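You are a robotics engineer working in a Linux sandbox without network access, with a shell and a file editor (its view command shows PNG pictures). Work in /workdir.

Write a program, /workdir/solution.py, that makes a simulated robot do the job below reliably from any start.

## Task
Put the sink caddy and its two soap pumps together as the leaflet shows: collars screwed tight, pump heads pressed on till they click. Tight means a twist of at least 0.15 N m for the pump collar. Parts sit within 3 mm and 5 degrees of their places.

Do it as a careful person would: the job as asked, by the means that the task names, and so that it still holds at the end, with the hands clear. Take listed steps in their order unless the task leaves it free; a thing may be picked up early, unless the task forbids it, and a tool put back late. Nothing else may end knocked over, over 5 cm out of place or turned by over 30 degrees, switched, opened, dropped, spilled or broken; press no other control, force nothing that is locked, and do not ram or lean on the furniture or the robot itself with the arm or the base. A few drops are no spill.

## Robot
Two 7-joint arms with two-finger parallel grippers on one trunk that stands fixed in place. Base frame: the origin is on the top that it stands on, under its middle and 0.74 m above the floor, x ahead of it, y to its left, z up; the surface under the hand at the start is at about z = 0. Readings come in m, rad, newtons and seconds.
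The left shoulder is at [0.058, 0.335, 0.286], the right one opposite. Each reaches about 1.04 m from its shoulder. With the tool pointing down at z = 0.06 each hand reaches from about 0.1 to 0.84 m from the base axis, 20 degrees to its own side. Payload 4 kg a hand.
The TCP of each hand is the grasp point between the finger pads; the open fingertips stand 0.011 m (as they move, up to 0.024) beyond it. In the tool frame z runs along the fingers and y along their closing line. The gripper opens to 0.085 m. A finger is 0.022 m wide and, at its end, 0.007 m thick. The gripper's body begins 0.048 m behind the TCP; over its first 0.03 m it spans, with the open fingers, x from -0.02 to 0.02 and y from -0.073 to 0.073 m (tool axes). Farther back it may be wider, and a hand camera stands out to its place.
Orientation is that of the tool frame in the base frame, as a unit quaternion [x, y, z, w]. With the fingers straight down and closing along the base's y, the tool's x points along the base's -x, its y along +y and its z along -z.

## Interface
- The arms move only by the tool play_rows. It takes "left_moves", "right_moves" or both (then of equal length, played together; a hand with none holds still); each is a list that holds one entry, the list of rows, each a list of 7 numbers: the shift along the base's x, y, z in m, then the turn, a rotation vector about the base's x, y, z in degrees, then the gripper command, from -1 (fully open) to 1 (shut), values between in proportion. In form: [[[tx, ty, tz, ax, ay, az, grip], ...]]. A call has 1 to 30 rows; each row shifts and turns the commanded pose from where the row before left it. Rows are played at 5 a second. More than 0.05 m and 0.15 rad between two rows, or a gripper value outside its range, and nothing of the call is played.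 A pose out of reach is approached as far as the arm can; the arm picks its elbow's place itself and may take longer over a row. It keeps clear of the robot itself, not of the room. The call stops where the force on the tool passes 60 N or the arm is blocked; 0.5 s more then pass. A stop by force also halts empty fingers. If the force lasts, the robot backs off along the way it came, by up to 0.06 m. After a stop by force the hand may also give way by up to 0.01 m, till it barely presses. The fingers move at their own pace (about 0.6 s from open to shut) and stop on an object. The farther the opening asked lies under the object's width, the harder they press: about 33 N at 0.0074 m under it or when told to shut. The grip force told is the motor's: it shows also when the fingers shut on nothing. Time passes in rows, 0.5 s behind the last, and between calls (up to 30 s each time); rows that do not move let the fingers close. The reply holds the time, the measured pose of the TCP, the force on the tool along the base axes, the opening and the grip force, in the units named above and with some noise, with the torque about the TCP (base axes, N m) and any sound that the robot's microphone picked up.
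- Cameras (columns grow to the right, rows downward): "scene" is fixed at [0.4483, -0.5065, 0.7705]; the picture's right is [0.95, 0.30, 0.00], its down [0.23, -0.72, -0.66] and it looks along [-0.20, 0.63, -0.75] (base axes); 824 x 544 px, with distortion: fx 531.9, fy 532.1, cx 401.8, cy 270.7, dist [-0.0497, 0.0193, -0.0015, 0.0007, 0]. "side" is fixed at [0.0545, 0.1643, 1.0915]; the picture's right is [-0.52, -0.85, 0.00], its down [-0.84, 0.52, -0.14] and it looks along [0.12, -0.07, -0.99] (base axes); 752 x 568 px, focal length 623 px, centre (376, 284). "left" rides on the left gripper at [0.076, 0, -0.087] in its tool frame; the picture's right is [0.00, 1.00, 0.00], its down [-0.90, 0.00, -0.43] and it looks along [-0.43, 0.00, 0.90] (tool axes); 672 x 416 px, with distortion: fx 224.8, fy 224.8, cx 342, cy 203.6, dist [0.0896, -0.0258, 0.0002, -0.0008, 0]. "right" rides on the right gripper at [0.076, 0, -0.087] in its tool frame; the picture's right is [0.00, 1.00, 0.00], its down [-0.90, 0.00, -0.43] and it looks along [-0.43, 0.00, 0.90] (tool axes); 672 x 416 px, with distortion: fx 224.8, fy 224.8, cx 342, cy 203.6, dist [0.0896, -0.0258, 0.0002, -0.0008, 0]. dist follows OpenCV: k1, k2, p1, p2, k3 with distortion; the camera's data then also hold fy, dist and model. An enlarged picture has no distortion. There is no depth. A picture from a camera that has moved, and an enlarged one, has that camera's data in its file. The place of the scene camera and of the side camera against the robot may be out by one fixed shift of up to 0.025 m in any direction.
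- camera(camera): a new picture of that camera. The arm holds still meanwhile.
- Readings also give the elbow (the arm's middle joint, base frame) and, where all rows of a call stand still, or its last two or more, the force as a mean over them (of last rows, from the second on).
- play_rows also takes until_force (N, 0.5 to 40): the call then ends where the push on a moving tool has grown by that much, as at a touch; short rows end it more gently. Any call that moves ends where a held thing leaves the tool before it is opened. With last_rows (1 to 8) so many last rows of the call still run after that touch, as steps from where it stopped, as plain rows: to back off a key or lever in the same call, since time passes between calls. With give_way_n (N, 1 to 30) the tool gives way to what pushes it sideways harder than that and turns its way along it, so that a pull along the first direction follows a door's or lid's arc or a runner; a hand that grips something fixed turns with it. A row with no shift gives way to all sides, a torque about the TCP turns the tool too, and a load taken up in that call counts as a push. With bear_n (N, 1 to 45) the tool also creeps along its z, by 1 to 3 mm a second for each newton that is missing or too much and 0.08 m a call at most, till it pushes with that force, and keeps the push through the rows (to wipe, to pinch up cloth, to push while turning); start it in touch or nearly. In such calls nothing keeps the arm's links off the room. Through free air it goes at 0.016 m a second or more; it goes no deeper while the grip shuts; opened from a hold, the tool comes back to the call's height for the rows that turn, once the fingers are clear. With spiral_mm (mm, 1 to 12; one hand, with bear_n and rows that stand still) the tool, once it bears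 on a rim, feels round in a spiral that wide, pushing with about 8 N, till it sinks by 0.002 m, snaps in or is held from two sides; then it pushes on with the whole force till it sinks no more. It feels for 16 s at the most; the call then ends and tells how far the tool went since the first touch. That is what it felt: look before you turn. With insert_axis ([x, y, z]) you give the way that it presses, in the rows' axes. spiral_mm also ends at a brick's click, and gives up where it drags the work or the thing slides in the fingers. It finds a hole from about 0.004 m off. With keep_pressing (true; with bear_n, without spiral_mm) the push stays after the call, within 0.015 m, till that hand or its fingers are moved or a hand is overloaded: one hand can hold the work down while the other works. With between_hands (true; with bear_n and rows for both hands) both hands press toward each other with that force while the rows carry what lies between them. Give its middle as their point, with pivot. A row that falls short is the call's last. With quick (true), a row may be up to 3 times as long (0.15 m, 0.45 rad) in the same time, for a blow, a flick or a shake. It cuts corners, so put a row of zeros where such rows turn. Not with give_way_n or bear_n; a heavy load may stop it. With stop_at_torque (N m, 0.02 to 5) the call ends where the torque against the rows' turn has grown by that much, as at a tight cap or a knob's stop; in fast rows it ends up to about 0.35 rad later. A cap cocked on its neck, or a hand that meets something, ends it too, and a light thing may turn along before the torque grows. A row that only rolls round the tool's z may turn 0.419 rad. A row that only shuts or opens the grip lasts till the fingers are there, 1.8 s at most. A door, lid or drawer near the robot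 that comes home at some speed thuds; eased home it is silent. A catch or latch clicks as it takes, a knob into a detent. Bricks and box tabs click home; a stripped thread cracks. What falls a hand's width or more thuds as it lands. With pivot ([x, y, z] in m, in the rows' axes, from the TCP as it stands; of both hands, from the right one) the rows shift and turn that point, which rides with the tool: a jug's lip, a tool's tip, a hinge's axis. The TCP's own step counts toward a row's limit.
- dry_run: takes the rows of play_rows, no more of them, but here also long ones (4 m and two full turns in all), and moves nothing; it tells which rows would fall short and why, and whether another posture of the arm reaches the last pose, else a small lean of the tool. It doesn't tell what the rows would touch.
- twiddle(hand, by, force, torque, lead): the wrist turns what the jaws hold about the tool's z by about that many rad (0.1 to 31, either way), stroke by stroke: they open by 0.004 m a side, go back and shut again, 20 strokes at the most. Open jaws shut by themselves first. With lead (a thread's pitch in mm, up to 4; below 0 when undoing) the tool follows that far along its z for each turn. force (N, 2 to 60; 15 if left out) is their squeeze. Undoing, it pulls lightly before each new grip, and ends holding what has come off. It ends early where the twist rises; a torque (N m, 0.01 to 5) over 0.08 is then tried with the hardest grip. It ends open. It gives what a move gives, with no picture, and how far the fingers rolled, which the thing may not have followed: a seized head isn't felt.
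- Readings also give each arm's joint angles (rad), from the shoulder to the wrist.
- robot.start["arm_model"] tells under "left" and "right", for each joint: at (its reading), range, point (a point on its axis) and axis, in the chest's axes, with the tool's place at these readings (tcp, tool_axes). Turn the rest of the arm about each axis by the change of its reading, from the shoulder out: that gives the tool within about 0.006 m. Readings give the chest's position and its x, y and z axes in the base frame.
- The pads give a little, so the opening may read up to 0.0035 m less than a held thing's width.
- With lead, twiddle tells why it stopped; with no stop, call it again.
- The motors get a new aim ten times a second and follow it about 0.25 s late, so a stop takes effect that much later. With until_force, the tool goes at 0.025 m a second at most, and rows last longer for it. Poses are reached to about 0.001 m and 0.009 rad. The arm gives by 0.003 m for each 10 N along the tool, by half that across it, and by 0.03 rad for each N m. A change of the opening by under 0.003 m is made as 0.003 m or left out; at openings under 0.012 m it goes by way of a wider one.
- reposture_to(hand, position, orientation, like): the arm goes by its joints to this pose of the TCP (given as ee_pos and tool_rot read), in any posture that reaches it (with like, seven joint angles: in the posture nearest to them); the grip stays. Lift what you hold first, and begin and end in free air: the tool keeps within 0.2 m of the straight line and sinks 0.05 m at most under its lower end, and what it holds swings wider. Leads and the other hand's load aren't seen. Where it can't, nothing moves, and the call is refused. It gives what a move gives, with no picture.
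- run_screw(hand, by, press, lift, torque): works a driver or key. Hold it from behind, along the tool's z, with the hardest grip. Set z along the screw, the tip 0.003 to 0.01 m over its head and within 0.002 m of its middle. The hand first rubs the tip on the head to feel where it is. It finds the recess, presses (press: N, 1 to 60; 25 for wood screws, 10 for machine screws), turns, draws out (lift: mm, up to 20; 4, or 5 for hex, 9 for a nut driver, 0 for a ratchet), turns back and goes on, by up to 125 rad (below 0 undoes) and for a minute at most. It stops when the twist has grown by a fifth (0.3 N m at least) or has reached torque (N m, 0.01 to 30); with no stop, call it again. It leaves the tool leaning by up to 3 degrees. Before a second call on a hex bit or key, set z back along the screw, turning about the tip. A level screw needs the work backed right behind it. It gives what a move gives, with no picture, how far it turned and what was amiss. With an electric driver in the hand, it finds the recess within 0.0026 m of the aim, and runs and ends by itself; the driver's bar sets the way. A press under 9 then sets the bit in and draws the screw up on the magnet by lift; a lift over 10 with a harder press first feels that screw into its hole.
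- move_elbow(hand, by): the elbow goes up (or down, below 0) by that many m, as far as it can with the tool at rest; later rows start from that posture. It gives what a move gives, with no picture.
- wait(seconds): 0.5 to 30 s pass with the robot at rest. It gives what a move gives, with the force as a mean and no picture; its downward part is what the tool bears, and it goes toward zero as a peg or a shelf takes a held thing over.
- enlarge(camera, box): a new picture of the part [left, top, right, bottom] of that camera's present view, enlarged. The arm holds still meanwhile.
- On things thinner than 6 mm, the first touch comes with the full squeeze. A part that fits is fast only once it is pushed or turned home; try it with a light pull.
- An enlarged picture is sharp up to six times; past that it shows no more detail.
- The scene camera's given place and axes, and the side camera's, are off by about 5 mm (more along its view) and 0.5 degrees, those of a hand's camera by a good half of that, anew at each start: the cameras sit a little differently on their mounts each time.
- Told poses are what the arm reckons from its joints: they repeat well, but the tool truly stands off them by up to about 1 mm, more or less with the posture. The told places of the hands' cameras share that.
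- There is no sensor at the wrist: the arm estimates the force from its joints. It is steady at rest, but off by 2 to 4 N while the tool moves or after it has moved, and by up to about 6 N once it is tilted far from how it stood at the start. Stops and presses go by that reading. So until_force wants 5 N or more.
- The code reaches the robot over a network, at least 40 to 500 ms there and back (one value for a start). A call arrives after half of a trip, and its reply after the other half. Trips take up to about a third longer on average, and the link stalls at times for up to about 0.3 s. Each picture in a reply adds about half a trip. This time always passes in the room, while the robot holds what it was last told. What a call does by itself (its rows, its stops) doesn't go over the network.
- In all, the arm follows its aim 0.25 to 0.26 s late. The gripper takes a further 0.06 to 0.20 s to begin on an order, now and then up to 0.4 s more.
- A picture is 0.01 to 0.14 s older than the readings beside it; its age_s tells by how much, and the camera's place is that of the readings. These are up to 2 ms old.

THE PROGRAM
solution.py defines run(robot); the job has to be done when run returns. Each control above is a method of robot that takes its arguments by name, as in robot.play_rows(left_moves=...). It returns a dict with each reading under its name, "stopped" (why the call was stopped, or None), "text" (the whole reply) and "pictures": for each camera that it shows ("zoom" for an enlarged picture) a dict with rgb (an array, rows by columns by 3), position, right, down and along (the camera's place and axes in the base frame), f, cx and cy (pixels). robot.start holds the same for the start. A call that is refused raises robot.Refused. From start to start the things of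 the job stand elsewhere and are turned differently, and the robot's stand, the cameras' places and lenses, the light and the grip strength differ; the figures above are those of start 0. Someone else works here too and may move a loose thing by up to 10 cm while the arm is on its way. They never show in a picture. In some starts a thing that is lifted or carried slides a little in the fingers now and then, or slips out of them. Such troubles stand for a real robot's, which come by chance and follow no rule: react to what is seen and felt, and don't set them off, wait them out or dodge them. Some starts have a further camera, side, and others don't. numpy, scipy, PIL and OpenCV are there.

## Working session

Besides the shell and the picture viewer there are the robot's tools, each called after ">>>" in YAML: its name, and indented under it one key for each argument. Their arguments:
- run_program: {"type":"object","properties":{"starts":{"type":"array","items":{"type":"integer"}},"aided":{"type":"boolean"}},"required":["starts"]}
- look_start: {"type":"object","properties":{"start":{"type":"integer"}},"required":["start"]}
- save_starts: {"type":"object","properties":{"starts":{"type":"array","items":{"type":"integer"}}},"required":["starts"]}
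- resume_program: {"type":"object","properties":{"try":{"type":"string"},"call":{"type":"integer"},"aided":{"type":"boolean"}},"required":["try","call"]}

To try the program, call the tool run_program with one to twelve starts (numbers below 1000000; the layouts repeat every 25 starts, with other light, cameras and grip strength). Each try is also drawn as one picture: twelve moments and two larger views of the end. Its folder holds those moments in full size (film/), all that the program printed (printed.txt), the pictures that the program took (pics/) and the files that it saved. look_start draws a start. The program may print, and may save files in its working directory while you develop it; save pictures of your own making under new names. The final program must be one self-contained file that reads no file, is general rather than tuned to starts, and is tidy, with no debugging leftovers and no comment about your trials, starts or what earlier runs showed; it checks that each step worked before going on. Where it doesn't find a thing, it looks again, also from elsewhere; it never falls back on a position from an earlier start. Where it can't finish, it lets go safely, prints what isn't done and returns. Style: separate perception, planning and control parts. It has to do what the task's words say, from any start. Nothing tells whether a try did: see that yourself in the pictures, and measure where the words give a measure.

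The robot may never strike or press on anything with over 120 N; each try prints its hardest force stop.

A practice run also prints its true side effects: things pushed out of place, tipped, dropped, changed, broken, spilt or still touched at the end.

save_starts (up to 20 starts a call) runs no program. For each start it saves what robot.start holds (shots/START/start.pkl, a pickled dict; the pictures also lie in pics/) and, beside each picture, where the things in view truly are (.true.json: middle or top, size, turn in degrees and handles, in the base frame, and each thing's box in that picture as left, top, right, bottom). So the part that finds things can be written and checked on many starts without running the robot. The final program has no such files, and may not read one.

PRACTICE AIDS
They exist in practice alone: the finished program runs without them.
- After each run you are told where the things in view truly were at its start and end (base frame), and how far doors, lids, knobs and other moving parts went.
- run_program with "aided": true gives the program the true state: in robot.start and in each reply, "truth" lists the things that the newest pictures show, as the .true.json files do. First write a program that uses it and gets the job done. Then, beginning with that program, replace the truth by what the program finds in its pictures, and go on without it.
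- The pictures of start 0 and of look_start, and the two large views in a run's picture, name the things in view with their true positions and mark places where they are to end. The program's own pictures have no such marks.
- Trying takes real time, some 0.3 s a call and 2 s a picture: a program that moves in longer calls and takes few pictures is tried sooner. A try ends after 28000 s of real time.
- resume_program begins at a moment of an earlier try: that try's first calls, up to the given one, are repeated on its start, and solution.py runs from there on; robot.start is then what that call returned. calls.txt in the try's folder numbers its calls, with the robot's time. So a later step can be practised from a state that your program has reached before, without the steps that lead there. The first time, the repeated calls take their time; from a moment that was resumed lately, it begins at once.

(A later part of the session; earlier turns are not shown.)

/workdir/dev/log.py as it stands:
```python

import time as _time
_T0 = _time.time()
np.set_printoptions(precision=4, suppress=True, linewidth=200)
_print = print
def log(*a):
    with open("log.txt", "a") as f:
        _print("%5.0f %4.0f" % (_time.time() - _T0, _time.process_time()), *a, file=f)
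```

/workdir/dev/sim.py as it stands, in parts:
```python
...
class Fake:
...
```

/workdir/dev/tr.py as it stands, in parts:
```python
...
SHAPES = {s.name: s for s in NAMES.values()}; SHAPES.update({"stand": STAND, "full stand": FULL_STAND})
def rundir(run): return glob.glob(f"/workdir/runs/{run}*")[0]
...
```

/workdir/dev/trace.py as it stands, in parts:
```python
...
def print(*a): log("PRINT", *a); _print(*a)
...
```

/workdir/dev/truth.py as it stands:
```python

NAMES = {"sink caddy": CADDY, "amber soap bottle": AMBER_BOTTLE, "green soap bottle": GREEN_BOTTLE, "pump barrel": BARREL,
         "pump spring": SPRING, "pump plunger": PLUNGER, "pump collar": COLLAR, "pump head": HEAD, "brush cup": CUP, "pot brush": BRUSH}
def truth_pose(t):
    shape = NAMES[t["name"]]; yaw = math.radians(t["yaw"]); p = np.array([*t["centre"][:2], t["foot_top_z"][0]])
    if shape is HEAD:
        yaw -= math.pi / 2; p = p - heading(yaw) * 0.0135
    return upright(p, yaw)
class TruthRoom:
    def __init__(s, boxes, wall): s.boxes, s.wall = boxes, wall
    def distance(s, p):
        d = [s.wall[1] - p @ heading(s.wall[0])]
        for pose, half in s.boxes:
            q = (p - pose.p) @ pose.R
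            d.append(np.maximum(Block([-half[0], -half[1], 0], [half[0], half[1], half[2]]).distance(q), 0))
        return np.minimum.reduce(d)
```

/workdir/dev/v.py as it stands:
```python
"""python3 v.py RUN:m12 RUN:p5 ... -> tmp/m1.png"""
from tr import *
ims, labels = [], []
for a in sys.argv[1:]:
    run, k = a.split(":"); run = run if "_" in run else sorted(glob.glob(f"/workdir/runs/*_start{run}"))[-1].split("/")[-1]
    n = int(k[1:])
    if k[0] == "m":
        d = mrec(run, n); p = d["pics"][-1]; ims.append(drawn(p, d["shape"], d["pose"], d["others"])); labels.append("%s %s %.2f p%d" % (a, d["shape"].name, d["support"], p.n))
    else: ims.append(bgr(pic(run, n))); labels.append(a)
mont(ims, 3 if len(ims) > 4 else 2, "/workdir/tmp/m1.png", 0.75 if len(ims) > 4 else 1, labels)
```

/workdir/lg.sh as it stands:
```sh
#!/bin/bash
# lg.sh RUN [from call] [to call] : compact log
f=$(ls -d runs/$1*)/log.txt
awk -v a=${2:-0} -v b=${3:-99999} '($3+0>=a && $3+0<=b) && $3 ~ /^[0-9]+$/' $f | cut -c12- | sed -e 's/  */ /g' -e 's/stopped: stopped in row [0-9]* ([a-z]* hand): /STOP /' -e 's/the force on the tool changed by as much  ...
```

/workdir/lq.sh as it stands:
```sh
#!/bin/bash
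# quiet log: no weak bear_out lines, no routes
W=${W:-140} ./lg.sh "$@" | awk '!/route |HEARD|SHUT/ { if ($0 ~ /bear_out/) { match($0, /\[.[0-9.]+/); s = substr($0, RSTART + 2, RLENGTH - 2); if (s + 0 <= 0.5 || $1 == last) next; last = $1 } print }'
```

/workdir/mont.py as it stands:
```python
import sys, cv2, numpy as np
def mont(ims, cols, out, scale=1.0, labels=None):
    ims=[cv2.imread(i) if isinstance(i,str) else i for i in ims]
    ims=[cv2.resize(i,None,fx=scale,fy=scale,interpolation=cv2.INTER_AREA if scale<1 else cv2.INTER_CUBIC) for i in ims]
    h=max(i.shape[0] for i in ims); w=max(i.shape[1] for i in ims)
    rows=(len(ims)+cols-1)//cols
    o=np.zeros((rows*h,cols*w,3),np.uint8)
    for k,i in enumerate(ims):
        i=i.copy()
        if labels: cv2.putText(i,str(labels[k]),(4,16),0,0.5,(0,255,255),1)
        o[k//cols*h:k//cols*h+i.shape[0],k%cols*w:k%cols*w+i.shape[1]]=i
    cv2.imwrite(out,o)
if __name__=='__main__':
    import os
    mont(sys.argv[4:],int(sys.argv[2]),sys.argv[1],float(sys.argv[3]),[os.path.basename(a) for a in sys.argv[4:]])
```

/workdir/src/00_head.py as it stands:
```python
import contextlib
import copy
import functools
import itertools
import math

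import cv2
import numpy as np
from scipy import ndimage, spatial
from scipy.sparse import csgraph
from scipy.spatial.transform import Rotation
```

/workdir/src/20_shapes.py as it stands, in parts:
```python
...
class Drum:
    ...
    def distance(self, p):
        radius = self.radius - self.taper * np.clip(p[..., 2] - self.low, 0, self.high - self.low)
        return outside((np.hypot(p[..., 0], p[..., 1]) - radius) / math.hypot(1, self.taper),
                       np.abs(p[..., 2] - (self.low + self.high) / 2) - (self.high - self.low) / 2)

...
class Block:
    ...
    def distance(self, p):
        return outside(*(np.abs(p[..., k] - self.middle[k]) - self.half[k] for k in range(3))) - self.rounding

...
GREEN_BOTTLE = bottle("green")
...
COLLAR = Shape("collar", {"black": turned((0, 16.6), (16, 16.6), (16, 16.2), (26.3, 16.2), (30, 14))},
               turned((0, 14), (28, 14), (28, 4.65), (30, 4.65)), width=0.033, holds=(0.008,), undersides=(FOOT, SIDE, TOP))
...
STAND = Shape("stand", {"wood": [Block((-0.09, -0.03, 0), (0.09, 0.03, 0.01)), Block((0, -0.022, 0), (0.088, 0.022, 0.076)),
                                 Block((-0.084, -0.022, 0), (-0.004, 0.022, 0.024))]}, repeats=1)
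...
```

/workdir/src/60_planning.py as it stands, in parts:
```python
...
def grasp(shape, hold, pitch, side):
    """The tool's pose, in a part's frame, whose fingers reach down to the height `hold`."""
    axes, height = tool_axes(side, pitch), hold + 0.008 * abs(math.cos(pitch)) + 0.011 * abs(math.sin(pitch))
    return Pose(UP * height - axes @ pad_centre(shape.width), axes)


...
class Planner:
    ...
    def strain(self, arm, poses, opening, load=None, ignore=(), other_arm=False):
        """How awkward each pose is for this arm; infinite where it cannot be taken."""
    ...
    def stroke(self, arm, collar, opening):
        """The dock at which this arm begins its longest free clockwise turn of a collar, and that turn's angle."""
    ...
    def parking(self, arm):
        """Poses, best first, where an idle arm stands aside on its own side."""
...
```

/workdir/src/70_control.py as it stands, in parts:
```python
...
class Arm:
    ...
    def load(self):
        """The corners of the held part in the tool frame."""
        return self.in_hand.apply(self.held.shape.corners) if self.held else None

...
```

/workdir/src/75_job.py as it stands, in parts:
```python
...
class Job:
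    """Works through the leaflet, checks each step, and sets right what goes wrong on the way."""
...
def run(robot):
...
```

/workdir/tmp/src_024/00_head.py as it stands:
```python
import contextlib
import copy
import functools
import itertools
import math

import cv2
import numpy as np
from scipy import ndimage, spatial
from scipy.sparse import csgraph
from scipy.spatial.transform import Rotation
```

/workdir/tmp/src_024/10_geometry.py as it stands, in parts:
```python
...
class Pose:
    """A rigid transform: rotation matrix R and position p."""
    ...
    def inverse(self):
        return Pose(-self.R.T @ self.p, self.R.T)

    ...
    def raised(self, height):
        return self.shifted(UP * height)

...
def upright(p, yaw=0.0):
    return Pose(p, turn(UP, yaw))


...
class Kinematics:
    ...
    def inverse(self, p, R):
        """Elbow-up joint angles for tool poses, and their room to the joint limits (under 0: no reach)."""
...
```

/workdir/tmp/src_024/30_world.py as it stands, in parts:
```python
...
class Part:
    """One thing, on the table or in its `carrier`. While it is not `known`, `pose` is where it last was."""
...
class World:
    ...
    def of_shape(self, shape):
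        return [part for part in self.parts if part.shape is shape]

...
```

```bash
cd /workdir && ./lq.sh 025_start51 90 133 | cut -c1-125; echo; ./lq.sh 025_start54 182 440 | grep -vE "measure caddy" | cut -c1-125 | head -75
```

```text
 90 104 DROP amber bottle [ 0.3763 -0.2007 0.1352]
 93 106 TRUTH amber soap bottle [ 0.412 -0.126 0.026] 90
 94 108 PRINT Setback: the amber bottle slipped out of the right hand.
 99 114 scan p062 right [ 0.3778 -0.2041 0.2169]
 104 118 scan p066 right [ 0.4171 -0.1998 0.3407]
 106 120 m081 bear_out amber bottle sup ['0.71'] change -1.4 2.3 0.2 0.0 -0.4 -2.0 true tilt 90 centre err [ 0.3275 -0.2319 0
 106 120 carved 12 (array([1., 0., 0.]), np.float64(0.6900000000000002))
 106 120 STEP amber bottle
 107 123 dock get collar left [ 0.3062 -0.24 -0.0001] tilt 15 cost 0.8
 114 140 m082 measure collar sup ['0.61'] change 0.9 0.4 0.8 0.0 0.0 -0.0 err -0.5 -0.3 0.7 yaw 0.0 tilt 0.0/0
 117 143 m083 measure collar sup ['0.62', '0.64'] change 0.1 -0.0 0.3 0.1 0.1 0.0 err -0.4 -0.2 1.0 yaw 0.0 tilt 0.1/0
 122 150 grip collar 0.0332
 124 153 dock put collar left [ 0.38 -0.32 0. ] tilt 15 cost 0.5
 127 157 m084 measure_held collar sup ['0.80'] change 0.1 0.0 0.1 0.0 0.0 0.0 err -0.2 -0.6 1.3 yaw 0.0 tilt 0.5/0
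 127 157 m085 measure_held collar sup ['0.81'] change 0.1 0.0 0.1 0.0 0.0 0.0 err -0.2 -0.6 1.3 yaw 0.0 tilt 0.5/0
 129 162 STOP touch {'until_force': 6.0} [ 0.3767 -0.3179 0.0348] F [0.2, 0.4, 0.8]
 132 165 PRINT Setback: no hand can get at the amber bottle.
 132 165 FAILED amber bottle
 132 165 STEP green bottle
 133 170 dock get green bottle right [ 0.1549 -0.8433 -0.0003] tilt -15 cost 0.9

 182 254 DROP green bottle [ 0.2833 -0.2799 0.1344]
 185 257 TRUTH green soap bottle [ 0.254 -0.275 0.052] 0
 186 259 PRINT Setback: the green bottle slipped out of the left hand.
 191 265 scan p086 left [ 0.2852 -0.2769 0.2176]
 192 265 m117 bear_out green bottle sup ['0.68'] change -2.2 -4.1 -0.2 -0.0 -0.0 -7.5 err -1.6 0.8 -0.2 yaw -0.5 tilt 0.0/0
 192 265 carved 11 (array([1. , 0.0087, 0. ]), np.float64(0.7366043708156093))
 192 265 STEP green bottle
 193 269 dock get green bottle left [ 0.2524 -0.2742 -0.0002] tilt -15 cost 0.5
 196 271 m118 measure green bottle sup ['0.64'] change 0.1 -0.4 -0.0 -0.1 -0.1 0.2 err -1.4 1.2 -0.2 yaw -0.2 tilt 0.1/0
 199 274 m119 measure green bottle sup ['0.68', '0.53'] change 0.2 0.1 -0.5 -0.1 -0.1 -0.3 err -1.3 1.0 -0.7 yaw -0.5 tilt 0.
 199 274 m120 measure green bottle sup ['0.65'] change 0.5 -0.3 0.1 -0.1 0.1 -0.1 err -1.6 0.6 -0.1 yaw -0.3 tilt 0.2/0
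 204 283 grip green bottle 0.0519
 206 286 dock put green bottle left [0.2909 0.3579 0.0077] tilt -15 cost 1.1
 207 287 STOP the held thing left the tool; the commanded pose is now the {} [ 0.3554 -0.1649 0.222 ] F [2.0, -0.9, -0.8]
 207 287 PRINT Setback: the green bottle slipped out of the left hand.
 210 292 scan p090 left [ 0.3554 -0.1648 0.222 ]
 214 295 scan p093 left [ 0.3404 -0.1546 0.3402]
 216 297 m123 bear_out green bottle sup ['0.52'] change 4.1 -4.6 -0.7 0.0 0.0 -9.0 true tilt 90 centre err [-14.1626 -8.647 -
 216 297 carved 13 (array([1. , 0.0087, 0. ]), np.float64(0.7366043708156093))
 216 297 STEP green bottle
 217 299 dock get green bottle left [ 0.5058 -0.1437 0.0254] tilt 45 cost 1.5
 221 306 m124 measure green bottle sup ['0.51'] change 0.1 1.3 0.3 0.0 0.9 -1.3 true tilt 90 centre err [-13.4368 -9.7475 -0.
 224 309 m125 measure green bottle sup ['0.50', '0.51'] change -0.6 0.0 -0.3 -0.0 0.4 1.1 true tilt 90 centre err [-12.9266 -
 224 309 m126 measure green bottle sup ['0.59'] change 1.7 0.2 -0.3 -0.0 -0.6 0.5 true tilt 90 centre err [-14.7134 -10.907 -
 229 318 grip green bottle 0.0519
 231 321 dock put green bottle left [0.2909 0.3579 0.0077] tilt -45 cost 1.6
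 239 335 m128 measure_held green bottle sup ['0.44'] change 0.2 0.0 0.4 0.1 -0.0 -0.3 true tilt 180 centre err [-1.6057 -1.28
 239 335 m129 measure_held green bottle sup ['0.52'] change -0.6 -0.1 2.7 0.0 1.9 -0.3 true tilt 180 centre err [-3.0443 -1.5
 243 342 STOP touch {'until_force': 6.0} [0.2997 0.3604 0.1067] F [1.5, -0.2, -1.7]
 243 342 lower (0.034, -0.01) {'step': 0.003} left 14.6
 245 361 STOP touch {'until_force': 6.0} [0.3013 0.3611 0.1066] F [-0.5, -0.5, 0.2]
 245 361 lower (None, -0.01) {'step': 0.003} left 14.6
 252 367 m131 measure_held green bottle sup ['0.49'] change 0.0 -0.0 0.1 -0.0 0.1 0.0 true tilt 178 centre err [-2.8657 -1.09
 252 367 m132 measure_held green bottle sup ['0.48'] change 0.5 0.1 -2.2 0.0 -1.5 0.1 true tilt 178 centre err [-1.5472 -0.82
 256 374 STOP touch {'until_force': 6.0} [0.3003 0.3598 0.1094] F [0.3, 0.4, -1.1]
 256 374 lower (0.034, -0.01) {'step': 0.003} left 16.9
 258 393 STOP touch {'until_force': 6.0} [0.3013 0.3606 0.1094] F [-0.4, 0.1, -0.7]
 258 393 lower (None, -0.01) {'step': 0.003} left 17.0
 265 399 m134 measure_held green bottle sup ['0.37'] change 0.3 0.0 0.5 -0.0 0.1 0.2 true tilt 177 centre err [-3.0019 -0.464
 265 399 m135 measure_held green bottle sup ['0.46'] change 2.4 -0.0 3.6 0.0 2.3 -0.1 true tilt 177 centre err [-3.0569 -0.29
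 269 406 STOP touch {'until_force': 6.0} [0.3047 0.3618 0.1209] F [3.3, 1.0, -1.4]
 269 406 lower (0.034, -0.01) {'step': 0.003} left 24.8
 270 412 STOP it sank and bears again, or is held from two sides; the comm {'bear_n': 8, 'spiral_mm': 3, 'insert_axis': [0, 0
 271 413 STOP touch {'until_force': 6.0} [0.306 0.3638 0.1126] F [1.9, 1.2, -2.0]
 271 413 lower (None, -0.01) {'step': 0.003} left 16.7
 278 419 m137 measure_held green bottle sup ['0.45'] change -0.1 0.0 0.2 -0.0 0.1 -0.0 true tilt 175 centre err [-1.3316 -0.5
 278 419 m138 measure_held green bottle sup ['0.45'] change -0.4 0.0 0.5 0.0 0.2 0.1 true tilt 175 centre err [-1.6309 -0.683
 282 426 STOP touch {'until_force': 6.0} [0.3024 0.3611 0.1216] F [1.3, -0.3, -0.7]
 282 426 lower (0.034, -0.01) {'step': 0.003} left 25.3
 283 438 STOP it sank and bears again, or is held from two sides; the comm {'bear_n': 8, 'spiral_mm': 3, 'insert_axis': [0, 0
 284 439 STOP touch {'until_force': 6.0} [0.3061 0.361 0.1126] F [2.4, 0.4, -2.2]
 284 439 lower (None, -0.01) {'step': 0.003} left 16.4
 291 445 m140 measure_held green bottle sup ['0.44'] change -0.1 0.0 0.2 0.0 0.1 -0.1 true tilt 175 centre err [-1.8161 -0.26
 291 445 m141 measure_held green bottle sup ['0.44'] change -0.4 0.0 0.4 0.0 0.4 0.0 true tilt 175 centre err [-2.0471 -0.339
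 294 451 STOP touch {'until_force': 6.0} [0.3059 0.3623 0.1126] F [1.8, 0.0, -0.7]
 294 451 lower (0.034, -0.01) {'step': 0.003} left 16.3
 296 469 STOP touch {'until_force': 6.0} [0.3079 0.3634 0.1123] F [-1.4, -0.5, -1.2]
 296 469 lower (None, -0.01) {'step': 0.003} left 16.3
 303 476 m143 measure_held green bottle sup ['0.44'] change -0.1 0.0 -0.1 -0.0 0.1 0.1 true tilt 174 centre err [-2.257 -0.56
 303 476 m144 measure_held green bottle sup ['0.38'] change 1.1 0.1 0.1 -0.0 -2.1 0.4 true tilt 174 centre err [-2.6758 -0.79
 307 482 STOP touch {'until_force': 6.0} [0.3028 0.3617 0.1248] F [2.4, 0.4, -0.6]
 307 482 lower (0.034, -0.01) {'step': 0.003} left 28.7
 309 501 STOP touch {'until_force': 6.0} [0.3011 0.3617 0.1248] F [2.7, -0.7, -0.2]
 309 501 lower (None, -0.01) {'step': 0.003} left 28.8
 311 503 dock put green bottle left [0.41 0.43 0. ] tilt -50 cost 1.9
 315 509 m145 measure_held green bottle sup ['0.15'] change -0.2 0.0 -0.2 -0.0 -0.1 0.1 true tilt 174 centre err [ 0.0885 1.4
 315 509 m146 measure_held green bottle sup ['0.40'] change 1.0 0.0 6.2 -0.0 2.0 0.3 true tilt 174 centre err [ 0.0724 4.5761
 317 513 STOP touch {'until_force': 6.0} [0.4099 0.4117 0.1078] F [-0.7, -0.9, -1.2]
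 319 516 PRINT Setback: the green bottle does not go in.
 319 516 STEP green bottle
 320 518 dock get green bottle right [0.41 0.43 0. ] tilt 30 cost 1.9
 326 532 m147 measure green bottle sup ['0.66'] change -3.2 5.2 -0.3 -0.0 -0.0 0.4 true tilt 180 centre err [-2.197 1.2117 -0
 329 535 m148 measure green bottle sup ['0.66', '0.32'] change -0.0 0.0 -0.2 -0.0 0.0 0.1 true tilt 180 centre err [-2.1858 1
 329 535 m149 measure green bottle sup ['0.64'] change -0.8 -0.4 1.8 0.0 0.0 0.1 true tilt 180 centre err [-1.5007 0.6694 1.5
 334 544 grip green bottle 0.0519
```

```bash
cd /workdir && ./lq.sh 025_start54 499 520 | cut -c1-125; echo; ./lq.sh 025_start55 641 700 | cut -c1-125 | head -30;  echo; ./lq.sh 025_start55 954 1130 | cut -c1-125 | head -40; cd dev; python3 v.py 54:m123 54:m124 54:m126 51:m81 54:p93 51:p66
```

```text
 499 852 DROP spring [0.3342 0.2101 0.1377]
 502 854 TRUTH pump spring [0.333 0.209 0.095] 0
 503 856 PRINT Setback: the spring slipped out of the right hand.
 508 863 scan p143 right [0.3307 0.2097 0.2213]
 509 863 m191 bear_out spring sup ['0.65'] change -9.8 1.1 -0.3 0.0 0.9 -1.2 err -4.6 9.4 -7.3 yaw 0.0 tilt 90.9/0
 509 863 carved 14 (array([1. , 0.0087, 0. ]), np.float64(0.7366043708156093))
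 509 863 STEP spring for the amber bottle
 510 867 dock get spring right [ 0.2519 0.4783 -0.0002] tilt 30 cost 1.2
 513 873 m192 measure spring sup ['0.67'] change 0.4 0.9 -0.2 0.1 -0.0 0.0 err -0.1 -0.7 -0.4 yaw 0.0 tilt 0.1/0
 516 876 m193 measure spring sup ['0.80', '0.60'] change 0.2 -0.9 -0.6 0.0 -0.1 0.0 err -0.5 0.1 -1.0 yaw 0.0 tilt 0.1/0

 641 1052 DROP head [-0.2323 -0.0846 0.3099]
 644 1054 TRUTH pump head [-0.143 0.043 0.012] 180
 645 1056 PRINT Setback: the head slipped out of the right hand.
 648 1060 scan p143 right [-0.2328 -0.0841 0.34 ]
 650 1060 m165 bear_out head sup ['0.74'] change -0.5 2.3 -0.2 0.0 -0.0 10.3 true tilt 180 centre err [14.5444 -2.2106 -0.382
 650 1060 carved 15 (array([ 0.7071, -0.7071, 0. ]), np.float64(0.5374011537017762))
 650 1060 STEP head for the amber bottle
 651 1071 dock get head right [ 0.2115 0.2053 -0.0003] tilt 0 cost 2.1
 657 1085 m214 measure head sup ['0.17'] change 2.3 -7.6 -0.0 0.0 -0.0 -4.7 err -0.7 -2.8 -0.3 yaw -101.8 tilt 0.1/0
 657 1085 PRINT Setback: the head is not where it was.
 660 1087 scan p147 right [0.2114 0.2052 0.1629]
 661 1087 m215 bear_out head sup ['0.81'] change -1.6 0.1 -0.3 0.0 0.0 5.2 err -0.3 0.1 -0.3 yaw 0.7 tilt 0.0/0
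 661 1087 carved 16 (array([ 0.7071, -0.7071, 0. ]), np.float64(0.5374011537017762))
 661 1087 STEP head for the amber bottle
 662 1099 dock get head right [ 0.2138 0.2159 -0.0003] tilt 0 cost 2.1
 665 1103 m264 measure head sup ['0.83'] change 0.6 -0.4 -0.6 -0.1 -0.0 -0.8 err -0.1 -0.6 -0.9 yaw -0.0 tilt 0.1/0
 668 1106 m265 measure head sup ['0.82', '0.76'] change 0.1 0.2 0.9 -0.0 0.0 -0.1 err -0.1 -0.4 -0.0 yaw -0.1 tilt 0.1/0
 673 1113 grip head 0.0255
 675 1116 dock put head right [0.3651 0.2256 0.1481] tilt -0 cost 0.9
 680 1122 m266 measure plunger sup ['0.56'] change 1.6 -2.4 0.1 -2.0 -0.9 0.0 err -0.6 0.4 -0.1 yaw 0.0 tilt 2.1/0
 683 1125 m267 measure plunger sup ['0.53', '0.50'] change 0.6 0.0 -0.2 0.1 -1.5 -0.0 err -0.0 0.0 -0.3 yaw 0.0 tilt 0.5/0
 684 1125 m268 measure_held head sup ['0.08'] change -0.1 -0.0 -0.0 -0.0 0.0 0.0 true tilt 59 centre err [ 0.3485 -2.9352 15.
 684 1125 m269 measure_held head sup ['0.11'] change 0.1 -0.0 2.8 -0.0 -0.2 0.0 true tilt 59 centre err [ 0.4297 -3.0124 13.0
 688 1131 STOP touch {'until_force': 6.0} [0.3637 0.226 0.1926] F [-0.5, -0.2, 1.5]
 688 1131 lower (0.02, 0.0) {'step': 0.002} left 17.1
 693 1135 m270 measure plunger sup ['0.51'] change -1.0 -0.2 0.1 -0.3 1.3 0.0 err -0.9 0.5 -0.2 yaw 0.0 tilt 1.9/0
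 696 1137 m271 measure plunger sup ['0.52', '0.52'] change -0.0 0.0 -0.2 0.0 -0.1 -0.0 err -0.9 0.5 -0.4 yaw 0.0 tilt 1.8/0
 697 1137 m272 measure_held head sup ['0.06'] change 0.0 0.0 0.1 -0.0 0.0 -0.0 true tilt 59 centre err [-0.0964 -2.6476 15.24
 697 1137 m273 measure_held head sup ['0.15'] change 0.2 -0.0 7.9 0.0 -0.9 -0.4 true tilt 59 centre err [ 0.0155 -2.7384 7.44

 954 1569 DROP brush [0.2882 0.3105 0.1325]
 957 1572 TRUTH pot brush [0.247 0.237 0.021] 91
 958 1574 PRINT Setback: the brush slipped out of the left hand.
 961 1578 scan p193 left [0.2962 0.3227 0.2149]
 962 1578 m322 bear_out brush sup ['0.59'] change 2.5 -0.5 -0.0 -0.0 -0.9 -3.3 true tilt 91 centre err [ 0.8687 1.4309 -0.175
 962 1578 carved 17 (array([ 0.7071, -0.7071, 0. ]), np.float64(0.5374011537017762))
 962 1578 STEP brush
 963 1582 dock get brush right [0.2637 0.2751 0.0222] tilt 2 cost 3.1
 969 1596 m323 measure brush sup ['0.58'] change 1.7 -0.5 -0.1 0.0 -1.3 0.0 true tilt 91 centre err [-0.2298 0.0406 -0.2553]
 972 1598 m324 measure brush sup ['0.59', '0.67'] change 0.1 0.2 -0.3 0.0 0.2 0.3 true tilt 91 centre err [-0.0921 -0.1535 -0
 977 1607 grip brush 0.0328
 979 1609 dock put brush right [0.22 0.2846 0.0228] tilt 3 cost 3.3
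 982 1611 m325 measure_held brush sup ['0.72'] change -0.1 0.0 0.6 -0.0 -0.4 -0.5 true tilt 92 centre err [-0.045 -0.357 -0.8
 982 1611 m326 measure_held brush sup ['0.71'] change -0.1 0.0 0.8 0.0 -0.7 -0.5 true tilt 92 centre err [-0.0766 -0.4118 -1.
 984 1615 STOP touch {'until_force': 6.0} [0.1855 0.2248 0.0552] F [0.4, 0.4, 0.9]
 987 1618 dock get brush right [0.22 0.2846 0.0228] tilt -48 cost 5.2
 991 1627 m327 measure brush sup ['0.24'] change -2.9 -1.2 0.2 -0.0 -0.1 -0.7 true tilt 73 centre err [ 10.3462 15.0945 -10.9
 991 1627 PRINT Setback: the brush is not where it was.
 994 1629 scan p199 right [0.1782 0.2129 0.1644]
1000 1635 scan p204 left [0.1556 0.4939 0.3398]
1007 1643 scan p209 left [0.2501 0.3295 0.3403]
1014 1650 scan p214 left [0.2055 0.2075 0.3402]
1021 1657 scan p219 left [0.2048 0.208 0.3398]
1028 1664 scan p224 left [0.2505 0.002 0.3399]
1035 1672 scan p229 left [0.2384 0.2648 0.3397]
1044 1684 scan p234 left [-0.0849 0.2075 0.3402]
1051 1694 scan p239 right [0.4894 0.0303 0.3405]
1060 1706 scan p244 left [-0.0232 -0.1337 0.3403]
1069 1719 scan p249 left [0.5858 0.5211 0.34 ]
1076 1726 scan p254 right [ 0.4172 -0.2002 0.3402]
1085 1737 scan p259 right [-0.0855 -0.2078 0.34 ]
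1092 1742 scan p264 left [0.4891 0.6906 0.3399]
1100 1756 scan p269 right [ 0.2386 -0.2654 0.3403]
1107 1762 scan p274 left [0.4887 0.6903 0.3402]
1115 1774 scan p279 right [-0.086 -0.2079 0.34 ]
1122 1783 scan p283 right [ 0.2054 -0.2073 0.3395]
1127 1785 carved 35 (array([ 0.7071, -0.7071, 0. ]), np.float64(0.5374011537017762))
1127 1785 PRINT Setback: not found again: brush.
1127 1785 FAILED brush
```

View /workdir/tmp/m1.png

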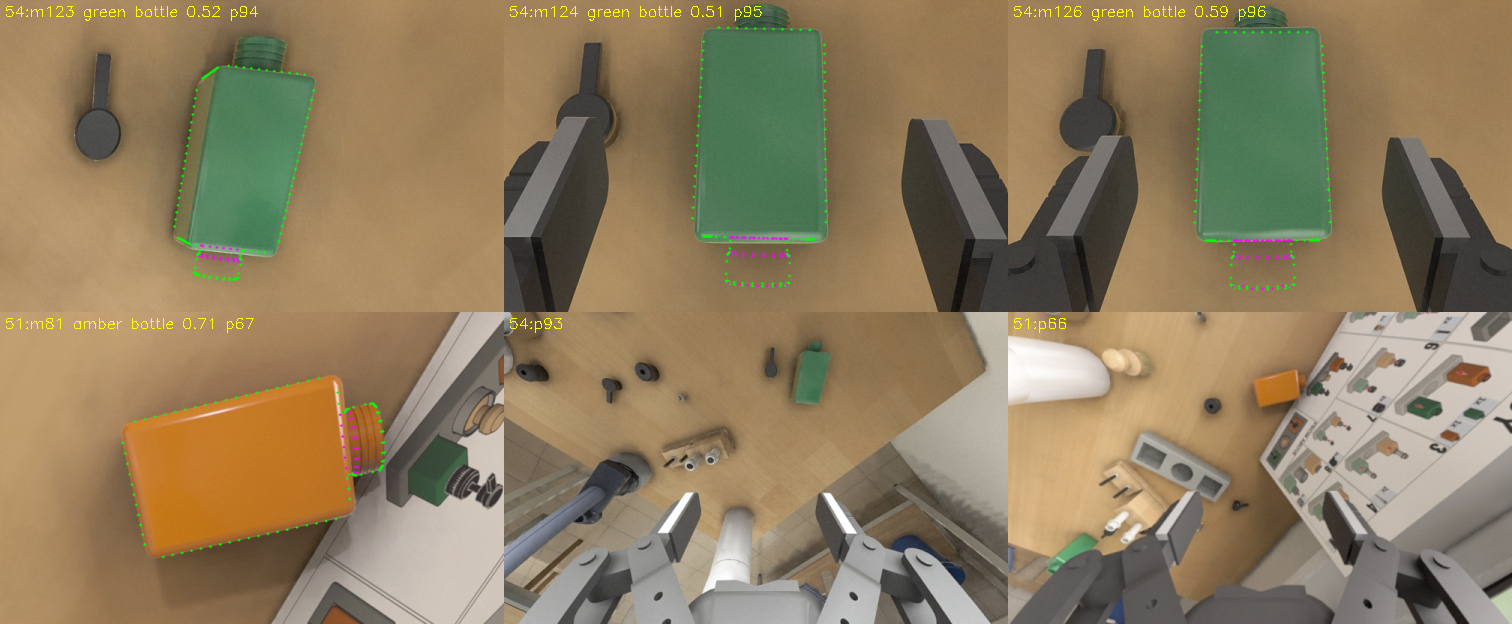

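```bash
cd /workdir && grep -h "left the tool" runs/02[45]_*/log.txt | awk '{$1=$1};1' | cut -c1-170 | sed 's/stopped: stopped in row//; s/the held thing left the tool; the commanded pose is now the//' | head -20; cd dev; python3 v.py 55:m165 55:m214 55:m265 55:m269 54:m191 55:m215
```

```text
1931 76 614 1037  4 (right hand):  {} [0.2092 0.3804 0.1552] F [2.7, -0.6, -0.4]
3587 157 1401 2055  15 (right hand): the held thing left the tool; the commanded pose is now th {} [0.253 0.2174 0.2601] F [2.0, -2.8, -1.9]
4027 258 1554 2294  5 (left hand):  {} [ 0.4884 -0.0858 0.1385] F [1.9, -1.8, 1.8]
2207 78 563 1185  5 (right hand):  {} [0.1707 0.1148 0.1396] F [1.9, -0.5, -1.6]
306 31 133 166  6 (right hand):  {} [0.0993 0.154 0.2764] F [0.3, -0.4, -0.5]
211 25 82 113  5 (right hand):  {} [0.2265 0.1979 0.1572] F [-1.3, 0.8, -1.2]
249 29 101 144  5 (right hand):  {} [0.2323 0.2072 0.1384] F [-1.2, -0.5, 0.3]
2400 92 711 1290  9 (right hand):  {} [0.43 0.0384 0.1866] F [-1.0, 0.2, 0.1]
364 34 148 219  4 (right hand):  {} [ 0.3068 -0.6965 0.1815] F [0.3, -0.5, -1.7]
639 47 288 440  5 (left hand):  {} [ 0.4105 -0.1889 0.1922] F [-0.2, -0.2, -0.5]
677 52 308 470  5 (left hand):  {} [ 0.412 -0.1903 0.1849] F [-0.3, -0.4, -0.6]
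559 50 254 350  6 (left hand):  {} [0.2567 0.0471 0.2166] F [1.1, 2.7, 3.2]
1170 81 546 835 stopped: stopped (right hand):  measured {'hand': 'right', 'position': [0.12009736179186133, 0.
450 49 207 287  5 (left hand):  {} [ 0.3554 -0.1649 0.222 ] F [2.0, -0.9, -0.8]
781 62 380 485  4 (left hand):  {} [ 0.2376 -0.1479 0.1184] F [-0.1, -0.2, -0.5]
896 73 429 554  10 (left hand):  {} [0.4101 0.3069 0.3018] F [-1.0, 1.5, 1.0]
```

View /workdir/tmp/m1.png

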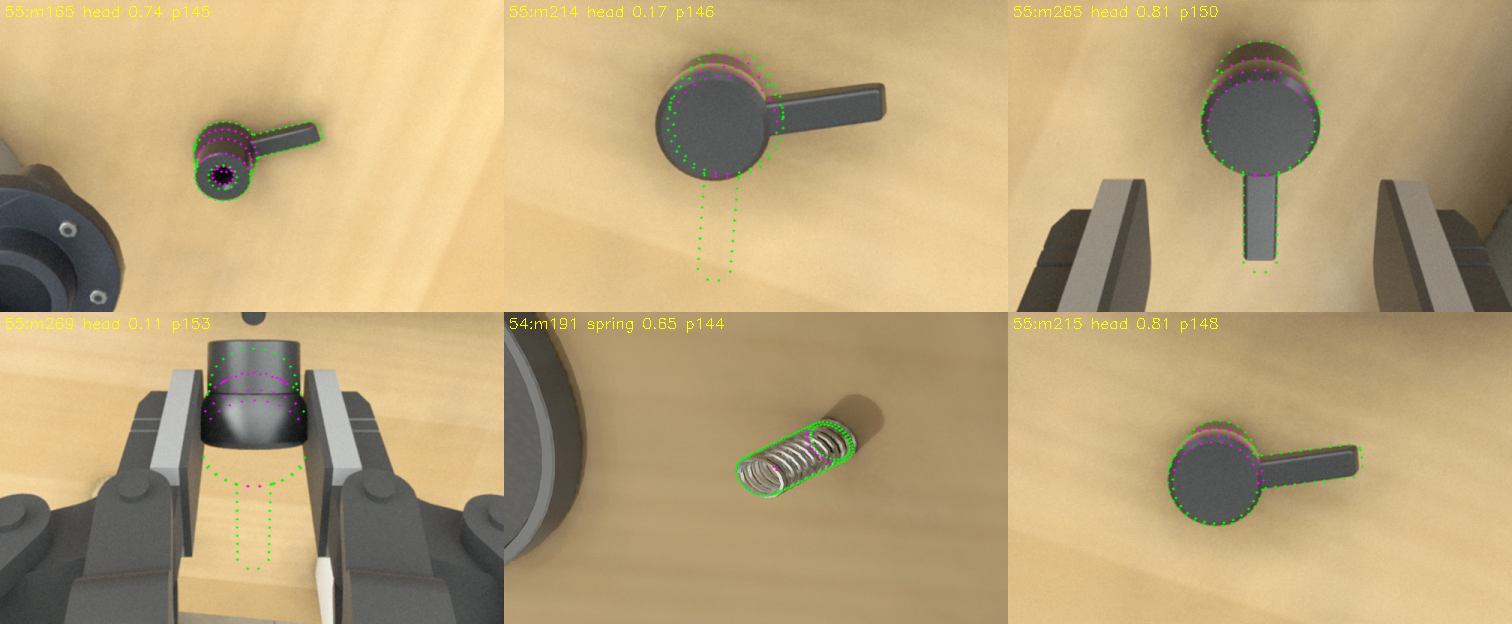

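```bash
cd /workdir && cat dev/trace.py | cut -c1-220; ls runs/025_start51/rec | sed 's/[0-9]*\.pkl//' | sort | uniq -c; df -h . | tail -1; cat dev/rec.py | cut -c1-200 | head -40
```

```text
import json, os, pickle, re, traceback
def png(a): return cv2.imencode(".png", a, [cv2.IMWRITE_PNG_COMPRESSION, 1])[1]
def pp(P): return (P.p, P.R)
class Tracer:
    def __init__(s, robot):
        s._r = robot; s.start = robot.start; s.Refused = robot.Refused; s.truth = robot.start.get("truth", []); s.t = robot.start["t"]; s.calls = 0; s.n = 0; s.last = robot.start
        os.makedirs("rec", exist_ok=True)
    def __getattr__(s, name):
        f = getattr(s._r, name)
        def g(**k):
            t0 = s.t; before = s.last
            try: r = f(**k)
            except s.Refused as e: log("   REFUSED", name, str(e)[:200]); raise
            s.calls += 1; s.t = r.get("t", s.t)
            if "truth" in r and r.get("pictures"): s.truth = r["truth"]
            if "left_ee_pos" in r:
                s.last = r
                for d in ("left", "right"):
                    w0, w1 = before[d + "_gripper_width"], r[d + "_gripper_width"]
                    if w1 < 0.004 < w0: log("   SHUT", d, name, w0, w1, np.array(before[d + "_ee_pos"]), np.array(r[d + "_ee_pos"]), r[d + "_ft_force"], r["text"].split("\n")[0][:150])
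            heard = [l for l in r["text"].split("\n") if "heard" in l]
            if heard: log("   HEARD", heard)
            if name == "reposture_to":
                key = k["hand"] + "_joint angles"; dq = np.abs(np.subtract(r[key], before[key])).max(); extra = s.t - t0 - 1.25 - 2.8 * dq
                if np.abs(np.subtract(r[key], k["like"])).max() > 0.3: log("   reposture dq %.2f extra %.1f off-like %.2f" % (dq, extra, np.abs(np.subtract(r[key], k["like"])).max()))
            if name == "twiddle": log("   twiddle by %.2f rolled %s stopped %s" % (k["by"], r.get("fingers rolled"), r["stopped"]), np.array(r[k["hand"] + "_ee_pos"]))
            elif r.get("stopped"):
                side = "left" if "left_moves" in k else "right"
                log("   stopped:", r["stopped"][:90], {a: b for a, b in k.items() if "moves" not in a}, np.array(r.get(side + "_ee_pos")), "F", r.get(side + "_ft_force"))
            return r
        return g
T = None
_log = log
def log(*a): _log("%4d %5.0f" % (T.calls, T.t) if T else "", *a)
def print(*a): log("PRINT", *a); _print(*a)
def true_of(shape, p):
    ts = [t for t in T.truth if NAMES.get(t["name"]) is shape]
    return min(ts, key=lambda t: np.linalg.norm(t["centre"] - p)) if ts else None
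def versus(shape, pose):
    t = true_of(shape, pose.apply(shape.middle))
    if not t: return ""
    if t.get("tilt", 0) > 20: return "true tilt %s centre err %s" % (t["tilt"], 1000 * (pose.apply(shape.middle) - t["centre"]))
    P = truth_pose(t); e = 1000 * (pose.apply(shape.middle) - P.apply(shape.middle))
    return "err %.1f %.1f %.1f yaw %.1f tilt %.1f/%s" % (*e, math.degrees(wrap(pose.yaw - P.yaw, 2 * math.pi / shape.repeats)) if shape.repeats else 0, math.degrees(pose.lean), t.get("tilt"))
def wrapped(cls, name):
    def deco(f):
        old = getattr(cls, name); setattr(cls, name, lambda *a, **k: f(old, *a, **k))
    return deco
def keep(picture):
    if not hasattr(picture, "n"):
        picture.n = T.n; T.n += 1
        pickle.dump(dict(rgb=cv2.imencode(".jpg", picture.rgb, [cv2.IMWRITE_JPEG_QUALITY, 98, cv2.IMWRITE_JPEG_SAMPLING_FACTOR, cv2.IMWRITE_JPEG_SAMPLING_FACTOR_444])[1], hidden=png(picture.hidden.astype(np.uint8)), came
                         distortion=picture.distortion, truth=T.truth, call=T.calls), open("rec/p%03d.pkl" % picture.n, "wb"))
    return picture.n
_best_match, MN = best_match, [0]
def best_match(shape, belief, pictures, others=(), *a, **k):
    m = _best_match(shape, belief, pictures, others, *a, **k); MN[0] += 1
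    name = lambda sh: "full stand" if isinstance(sh, Group) else sh.name
    pickle.dump(dict(shape=name(shape), belief=(pp(belief.pose), pp(belief.frame), belief.spread), pictures=[keep(p) for p in pictures], others=[(name(o.shape), pp(o.pose)) for o in others], args=a,
                     pose=pp(m.pose), support=m.support, by=traceback.extract_stack()[-2].name), open("rec/m%03d.pkl" % MN[0], "wb"))
    log("   m%03d %s %s sup %s change %s %s" % (MN[0], traceback.extract_stack()[-2].name, shape.name, ["%.2f" % m.supports.get(p, 0) for p in pictures], " ".join("%.1f" % x for x in np.r_[m.change[:3] * 1000, np.degrees
    return m
@wrapped(Eyes, "scan")
def _(old, self, arm):
    s = old(self, arm); log("scan p%03d" % keep(s.picture), arm.side, arm.pose.p); return s
@wrapped(Handling, "enter")
def _(old, self, dock):
    log("dock", "put" if dock.arm.held else "get", dock.shape.name, dock.arm.side, dock.pose.p, "tilt %.0f cost %.1f" % (math.degrees(math.acos(min(1, -dock.tool.R[2, 2]))) * np.sign(dock.tool.R[2, 0]), dock.cost)); retu
@wrapped(Arm, "follow")
def _(old, self, corners, goal):
    old(self, corners, goal); off = np.abs(self.joints - corners[-1]).max()
    if off > 0.4 or len(corners) > 2: log("   route", self.side, len(corners), "off %.2f" % off)
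@wrapped(Handling, "grip")
def _(old, self, part):
    try: old(self, part)
    finally: log("   grip", part.shape.name, "%.4f" % self.dock.arm.opening)
@wrapped(Handling, "lower")
def _(old, self, *a, **k):
    h = old(self, *a, **k); log("   lower", a, k, "left %.1f" % (1000 * h)); return h
@wrapped(Job, "perform")
def _(old, self, step):
    log("STEP", step.name); return old(self, step)
@wrapped(Handling, "confirm")
def _(old, self, step):
    part = step.part
    try: old(self, step)
    finally: log("   confirm", step.name, 1000 * (part.middle - step.home.apply(part.shape.middle)), "yaw %.1f" % math.degrees(wrap(part.pose.yaw - step.home.yaw)))
@wrapped(Room, "carve")
def _(old, r, parts):
    old(r, parts); pickle.dump(dict(room={a: b for a, b in r.__dict__.items() if a not in ("views",)}, parts=[(p.shape.name, pp(p.pose)) for p in parts]), open("rec/room%d.pkl" % T.calls, "wb")); im = np.dstack([r.table 
    for p in parts:
        for c in np.rint((p.corners - r.ORIGIN) / r.CELL).astype(int): im[c[0], c[1]] = 255
    cv2.imwrite("room.png", cv2.resize(im[::-1, ::-1], None, fx=2, fy=2, interpolation=cv2.INTER_NEAREST)); log("carved", len(r.views), r.wall)
@wrapped(Site, "cost")
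def _(old, self, pose):
    c = old(self, pose); log("   site", pose.p, "%.0f" % math.degrees(pose.yaw), "%.1f" % c); return c
@wrapped(Job, "carry_out")
def _(old, self):
    try: old(self)
    except Trouble: raise
    except Exception: log(traceback.format_exc()); _print("CRASH, see log"); raise
@wrapped(Arm, "play")
def _(old, self, rows, **k):
    r = old(self, rows, **k)
    if r == Arm.FELL_SHORT: log("   short", self.side, self.pose.p, self.joints, k)
    return r
_run = run
def run(robot):
    global T
    T = Tracer(robot)
    try: _run(T)
    except Exception: log(traceback.format_exc()); _print('CRASH, see log')
    log("END")
    if "truth" in robot.start:
        for cam in ("scene", "left", "right"): T.camera(camera=cam); pickle.dump(T.truth, open("rec/end_%s.pkl" % cam, "wb"))
      1 end_left
      1 end_right
      1 end_scene
    242 m
    193 p
      8 room
/dev/vda        252G  8.1G   74G  10% /
"""offline access to recordings"""
import pickle, glob, sys, os, json
import numpy as np, cv2
sys.path.insert(0, "/workdir")
def source(*extra):
    files = ["src/00_head.py", "dev/log.py"] + sorted(glob.glob("/workdir/src/[1-7]*.py")) + ["dev/truth.py", *extra]
    g = {}
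    for f in files:
        f = f if f.startswith("/") else "/workdir/" + f
        exec(compile(open(f).read(), f, "exec"), g)
    g["log"] = print
    return g
def load(f):
    d = pickle.load(open(f, "rb"))
    for p in d["pictures"].values(): p["rgb"] = cv2.imdecode(p["rgb"], 1)
    return d
def records(run): return sorted(glob.glob(f"/workdir/runs/{run}/rec/*.pkl"))
```

```bash
cd /workdir && cat dev/sim.py | cut -c1-200 | head -70; cat dev/truth.py | cut -c1-200; ls runs/025_start51/rec | grep room; python3 -c "
import pickle; d=pickle.load(open('/workdir/runs/025_start60/rec/end_right.pkl','rb')); print([t for t in d if t['name']=='pump head'])"
```

```text
"""offline run of the job's logic with a kinematic robot and perfect sight"""
from rec import *
import time, traceback
G = source(); globals().update({k: v for k, v in G.items() if not k.startswith("__")})
np.set_printoptions(precision=3, suppress=True, linewidth=200)
VERBOSE = os.environ.get("V")
class Fake:
    class Refused(Exception): pass
    def __init__(s, k):
        s.start = pickle.load(open(f"/workdir/shots/{k}/start.pkl", "rb")); s.t = 0; s.n = dict(rows=0, repost=0)
        s.kin = {d: Kinematics(s.start, d) for d in ("left", "right")}
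        s.q = {d: np.array(s.start[d + "_joint angles"]) for d in s.kin}; s.w = {d: 0.085 for d in s.kin}; s.turned = 0
    def pose(s, d): p, R, _, _ = s.kin[d].forward(s.q[d][None]); return Pose(p[0], R[0])
    def reply(s, stopped=None, **more):
        r = dict(stopped=stopped, text="", **more)
        for d in s.kin:
            P = s.pose(d); r.update({d + "_ee_pos": P.p, d + "_tool_rot": Rotation.from_matrix(P.R).as_quat(), d + "_joint angles": s.q[d].copy(), d + "_gripper_width": s.w[d]})
        return r
    def goto(s, d, P):
        q = s.q[d][None].copy()
        for _ in range(3): s.kin[d]._approach(q, P.p[None], P.R[None], list(range(7)))
        s.q[d] = np.clip(q[0], *s.kin[d].limits.T)
    def play_rows(s, until_force=None, **k):
        d = "left" if "left_moves" in k else "right"; rows = k[d + "_moves"][0]; P = s.pose(d); dock = s.job.hands.dock; s.t += 0.7
        arm = s.job.arms[d == "right"]
        for row in rows:
            assert np.linalg.norm(row[:3]) <= 0.05 and np.linalg.norm(np.radians(row[3:6])) <= 0.419
            P = Pose(P.p + row[:3], Rotation.from_rotvec(row[3:6], degrees=True).as_matrix() @ P.R); s.t += 0.2
            if until_force and arm.held and P.p[2] < dock.tool.p[2] - 0.0005:
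                s.goto(d, dock.tool); r = s.reply("touch"); r["text"] = "heard: snap"; return r
            s.goto(d, P); w = (1 - row[6]) / 2 * 0.085
            s.w[d] = dock.width if row[6] == 1 and dock else (s.w[d] if row[6] == 1 else w)
        return s.reply()
    def reposture_to(s, hand, position, orientation, like):
        s.t += 1.25 + 2.8 * np.abs(s.q[hand] - like).max(); s.n["repost"] += 1
        s.q[hand] = np.array(like); s.goto(hand, Pose(position, Rotation.from_quat(orientation).as_matrix())); return s.reply()
    def twiddle(s, hand, by, **k):
        s.t += 4.5 + 2 * by; s.turned += by; done = s.turned > 18.8
        P = s.pose(hand)
        for a in np.linspace(0, by, 12): s.goto(hand, P.spun(a))
        if done: s.turned = 0
        return s.reply("torque" if done else None, **{"fingers rolled": by})
    def wait(s, seconds): return s.reply()
def simulate(k, change=None):
    robot = Fake(k); job = robot.job = Job(robot); data = pickle.load(open(f"/workdir/tmp/room{k}.pkl", "rb"))
    job.world.room.__dict__.update(data["room"])
    for part, (p, R) in zip(job.world.parts, data["poses"]): part.pose, part.known = Pose(p, R), True
    job.explore = lambda: None
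    site_cost = Site.cost
    def cost(self, pose):
        c = site_cost(self, pose)
        if VERBOSE: print("site", pose.p, "%.0f" % math.degrees(pose.yaw), c)
        return c
    Site.cost = cost
    job.eyes.close = lambda *a, **k: None
    job.inspector.measure = lambda *a, **k: True
    job.inspector.measure_held = lambda *a, **k: None
    job.inspector.seated = lambda *a, **k: 0.0
    if change: change(job)
    notes = []
    enter = job.hands.enter
    def logged(dock):
        tilt = math.degrees(math.acos(min(1, -dock.tool.R[2, 2]))) * np.sign(dock.tool.R[2, 0])
        notes.append("%s%s:%s%.0f(%.1f)" % ("+" if dock.arm.held else "", dock.shape.name[:4], dock.arm.side[0], tilt, dock.cost))
        if VERBOSE: print(notes[-1], dock.tool.p, "t %.0f cpu %.0f" % (robot.t, time.process_time()), flush=True)
        enter(dock)
    job.hands.enter = logged
    route = job.planner.route
    def why(arm, goal):
        r = route(arm, goal)

NAMES = {"sink caddy": CADDY, "amber soap bottle": AMBER_BOTTLE, "green soap bottle": GREEN_BOTTLE, "pump barrel": BARREL,
         "pump spring": SPRING, "pump plunger": PLUNGER, "pump collar": COLLAR, "pump head": HEAD, "brush cup": CUP, "pot brush": BRUSH}
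def truth_pose(t):
    shape = NAMES[t["name"]]; yaw = math.radians(t["yaw"]); p = np.array([*t["centre"][:2], t["foot_top_z"][0]])
    if shape is HEAD:
        yaw -= math.pi / 2; p = p - heading(yaw) * 0.0135
    return upright(p, yaw)
class TruthRoom:
    def __init__(s, boxes, wall): s.boxes, s.wall = boxes, wall
    def distance(s, p):
        d = [s.wall[1] - p @ heading(s.wall[0])]
        for pose, half in s.boxes:
            q = (p - pose.p) @ pose.R
            d.append(np.maximum(Block([-half[0], -half[1], 0], [half[0], half[1], half[2]]).distance(q), 0))
        return np.minimum.reduce(d)
room106.pkl
room265.pkl
room328.pkl
room339.pkl
room408.pkl
room627.pkl
room667.pkl
room75.pkl
[{'name': 'pump head', 'centre': [0.28, -0.593, 0.161], 'size': [0.026, 0.053, 0.024], 'yaw': 104.0, 'tilt': 1, 'foot_top_z': [0.149, 0.173]}, {'name': 'pump head', 'centre': [0.18, -0.465, 0.024], 'size': [0.026, 0.053, 0.024], 'yaw': 105.0, 'tilt': 39, 'foot_top_z': [-0.002, 0.05]}]
```

```bash
cd /workdir/dev && cat > rw.py <<'EOF'
"""rebuild a recorded world for the planner"""
from sim import *
from tr import SHAPES, rundir
def rebuild(run, call):
    k = int(run.split("start")[1]) % 25; robot = Fake(k); job = robot.job = Job(robot)
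    d = pickle.load(open(f"{rundir(run)}/rec/room{call}.pkl", "rb")); job.world.room.__dict__.update(d["room"])
    for name, pose in d["parts"]:
        part = next(p for p in job.world.parts if p.shape.name == name and not p.known); part.pose, part.known = Pose(*pose), True
    stand, = job.world.of_shape(STAND)
    for part in job.world.parts:
        if part.carrier and stand.distance(part.middle) > 0.02: part.carrier = None
    for arm in job.arms: job.planner.parking(arm)
    return job
if __name__ == "__main__":
    job = rebuild("025_start51", 408); pl = job.planner
    for p in job.world.parts: print(p.shape.name, p.known, p.pose.p)
    g, = job.world.of_shape(GREEN_BOTTLE)
    collar = Part(COLLAR, g.pose.raised(0.101))
    for arm in job.arms:
        d, a = pl.stroke(arm, collar, 0.05); print(arm.side, d.cost, a)
        bearing = math.atan2(*(collar.pose.p - arm.kinematics.shoulder)[1::-1])
        tools = [upright(collar.pose.p) @ grasp(COLLAR, 0.004, 0.0, bearing - k * math.radians(10)) for k in range(-15, 16)]
        for h in (0, 0.04, 0.08):
            print(h, "".join("x" if not np.isfinite(c) else "." for c in pl.strain(arm, [t.raised(h) for t in tools], 0.05, ignore=(collar,))),
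                  "".join("x" if r < 0.04 else "." for r in arm.kinematics.inverse(np.array([t.raised(h).p for t in tools]), np.array([t.R for t in tools]))[1]))
    print(pl.aside)
EOF
OMP_NUM_THREADS=1 python3 rw.py; grep -E " site " ../runs/025_start51/log.txt
```

```text
caddy True [ 0.32 -0.42 -0.  ]
stand True [ 0.23 -0.56 -0.  ]
barrel True [ 0.25 -0.57  0.02]
barrel True [ 0.24 -0.42  0.02]
plunger True [ 0.24 -0.42  0.11]
plunger True [ 0.14 -0.51  0.01]
amber bottle False [0. 0. 0.]
green bottle True [ 0.24 -0.42  0.01]
brush True [ 0.15 -0.25 -0.  ]
cup True [ 0.02 -0.22 -0.  ]
head True [ 0.21 -0.75 -0.  ]
head True [ 0.49 -0.46 -0.  ]
collar True [ 0.41 -0.26  0.  ]
collar True [ 0.3  -0.68  0.  ]
spring True [ 0.24 -0.42  0.08]
spring True [ 0.52 -0.27  0.01]
left inf 0.8726646259971648
0 xxxxxxxxxxxxxxxxxxxxxxxxxxxxxxx xxxxxxxxxxxxxxxxxxxxxxxxxxxxxxx
0.04 xxxxxxxxxxxxxxxxxxxxxxxxxxxxxxx xxxxxxxxxxxxxxxxxxxxxxxxxxxxxxx
0.08 xxxxxxxxxxxxxxxxxxxxxxxxxxxxxxx xxxxxxxxxxxxxxxxxxxxxxxxxxxxxxx
right inf 0.8726646259971648
0 xxxxxxxxxxxxxxxxxxxxxxxxxxxxxxx xxxxxxxxxxxxxxxxxxxxxxxxxxxxxxx
0.04 ............................... ...............................
0.08 ............................... ...............................
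{'left': array([-1.31,  0.35,  0.  ,  1.25,  0.  ,  1.54,  0.  ]), 'right': array([-1.31,  0.35,  0.  ,  1.25, -0.  ,  1.54,  0.  ])}
  179   24   75    67    site [ 0.3159 -0.4245 -0.0003] 178 3.4
  183   26   75    67    site [ 0.3159 -0.4245 -0.0003] -2 3.6
```

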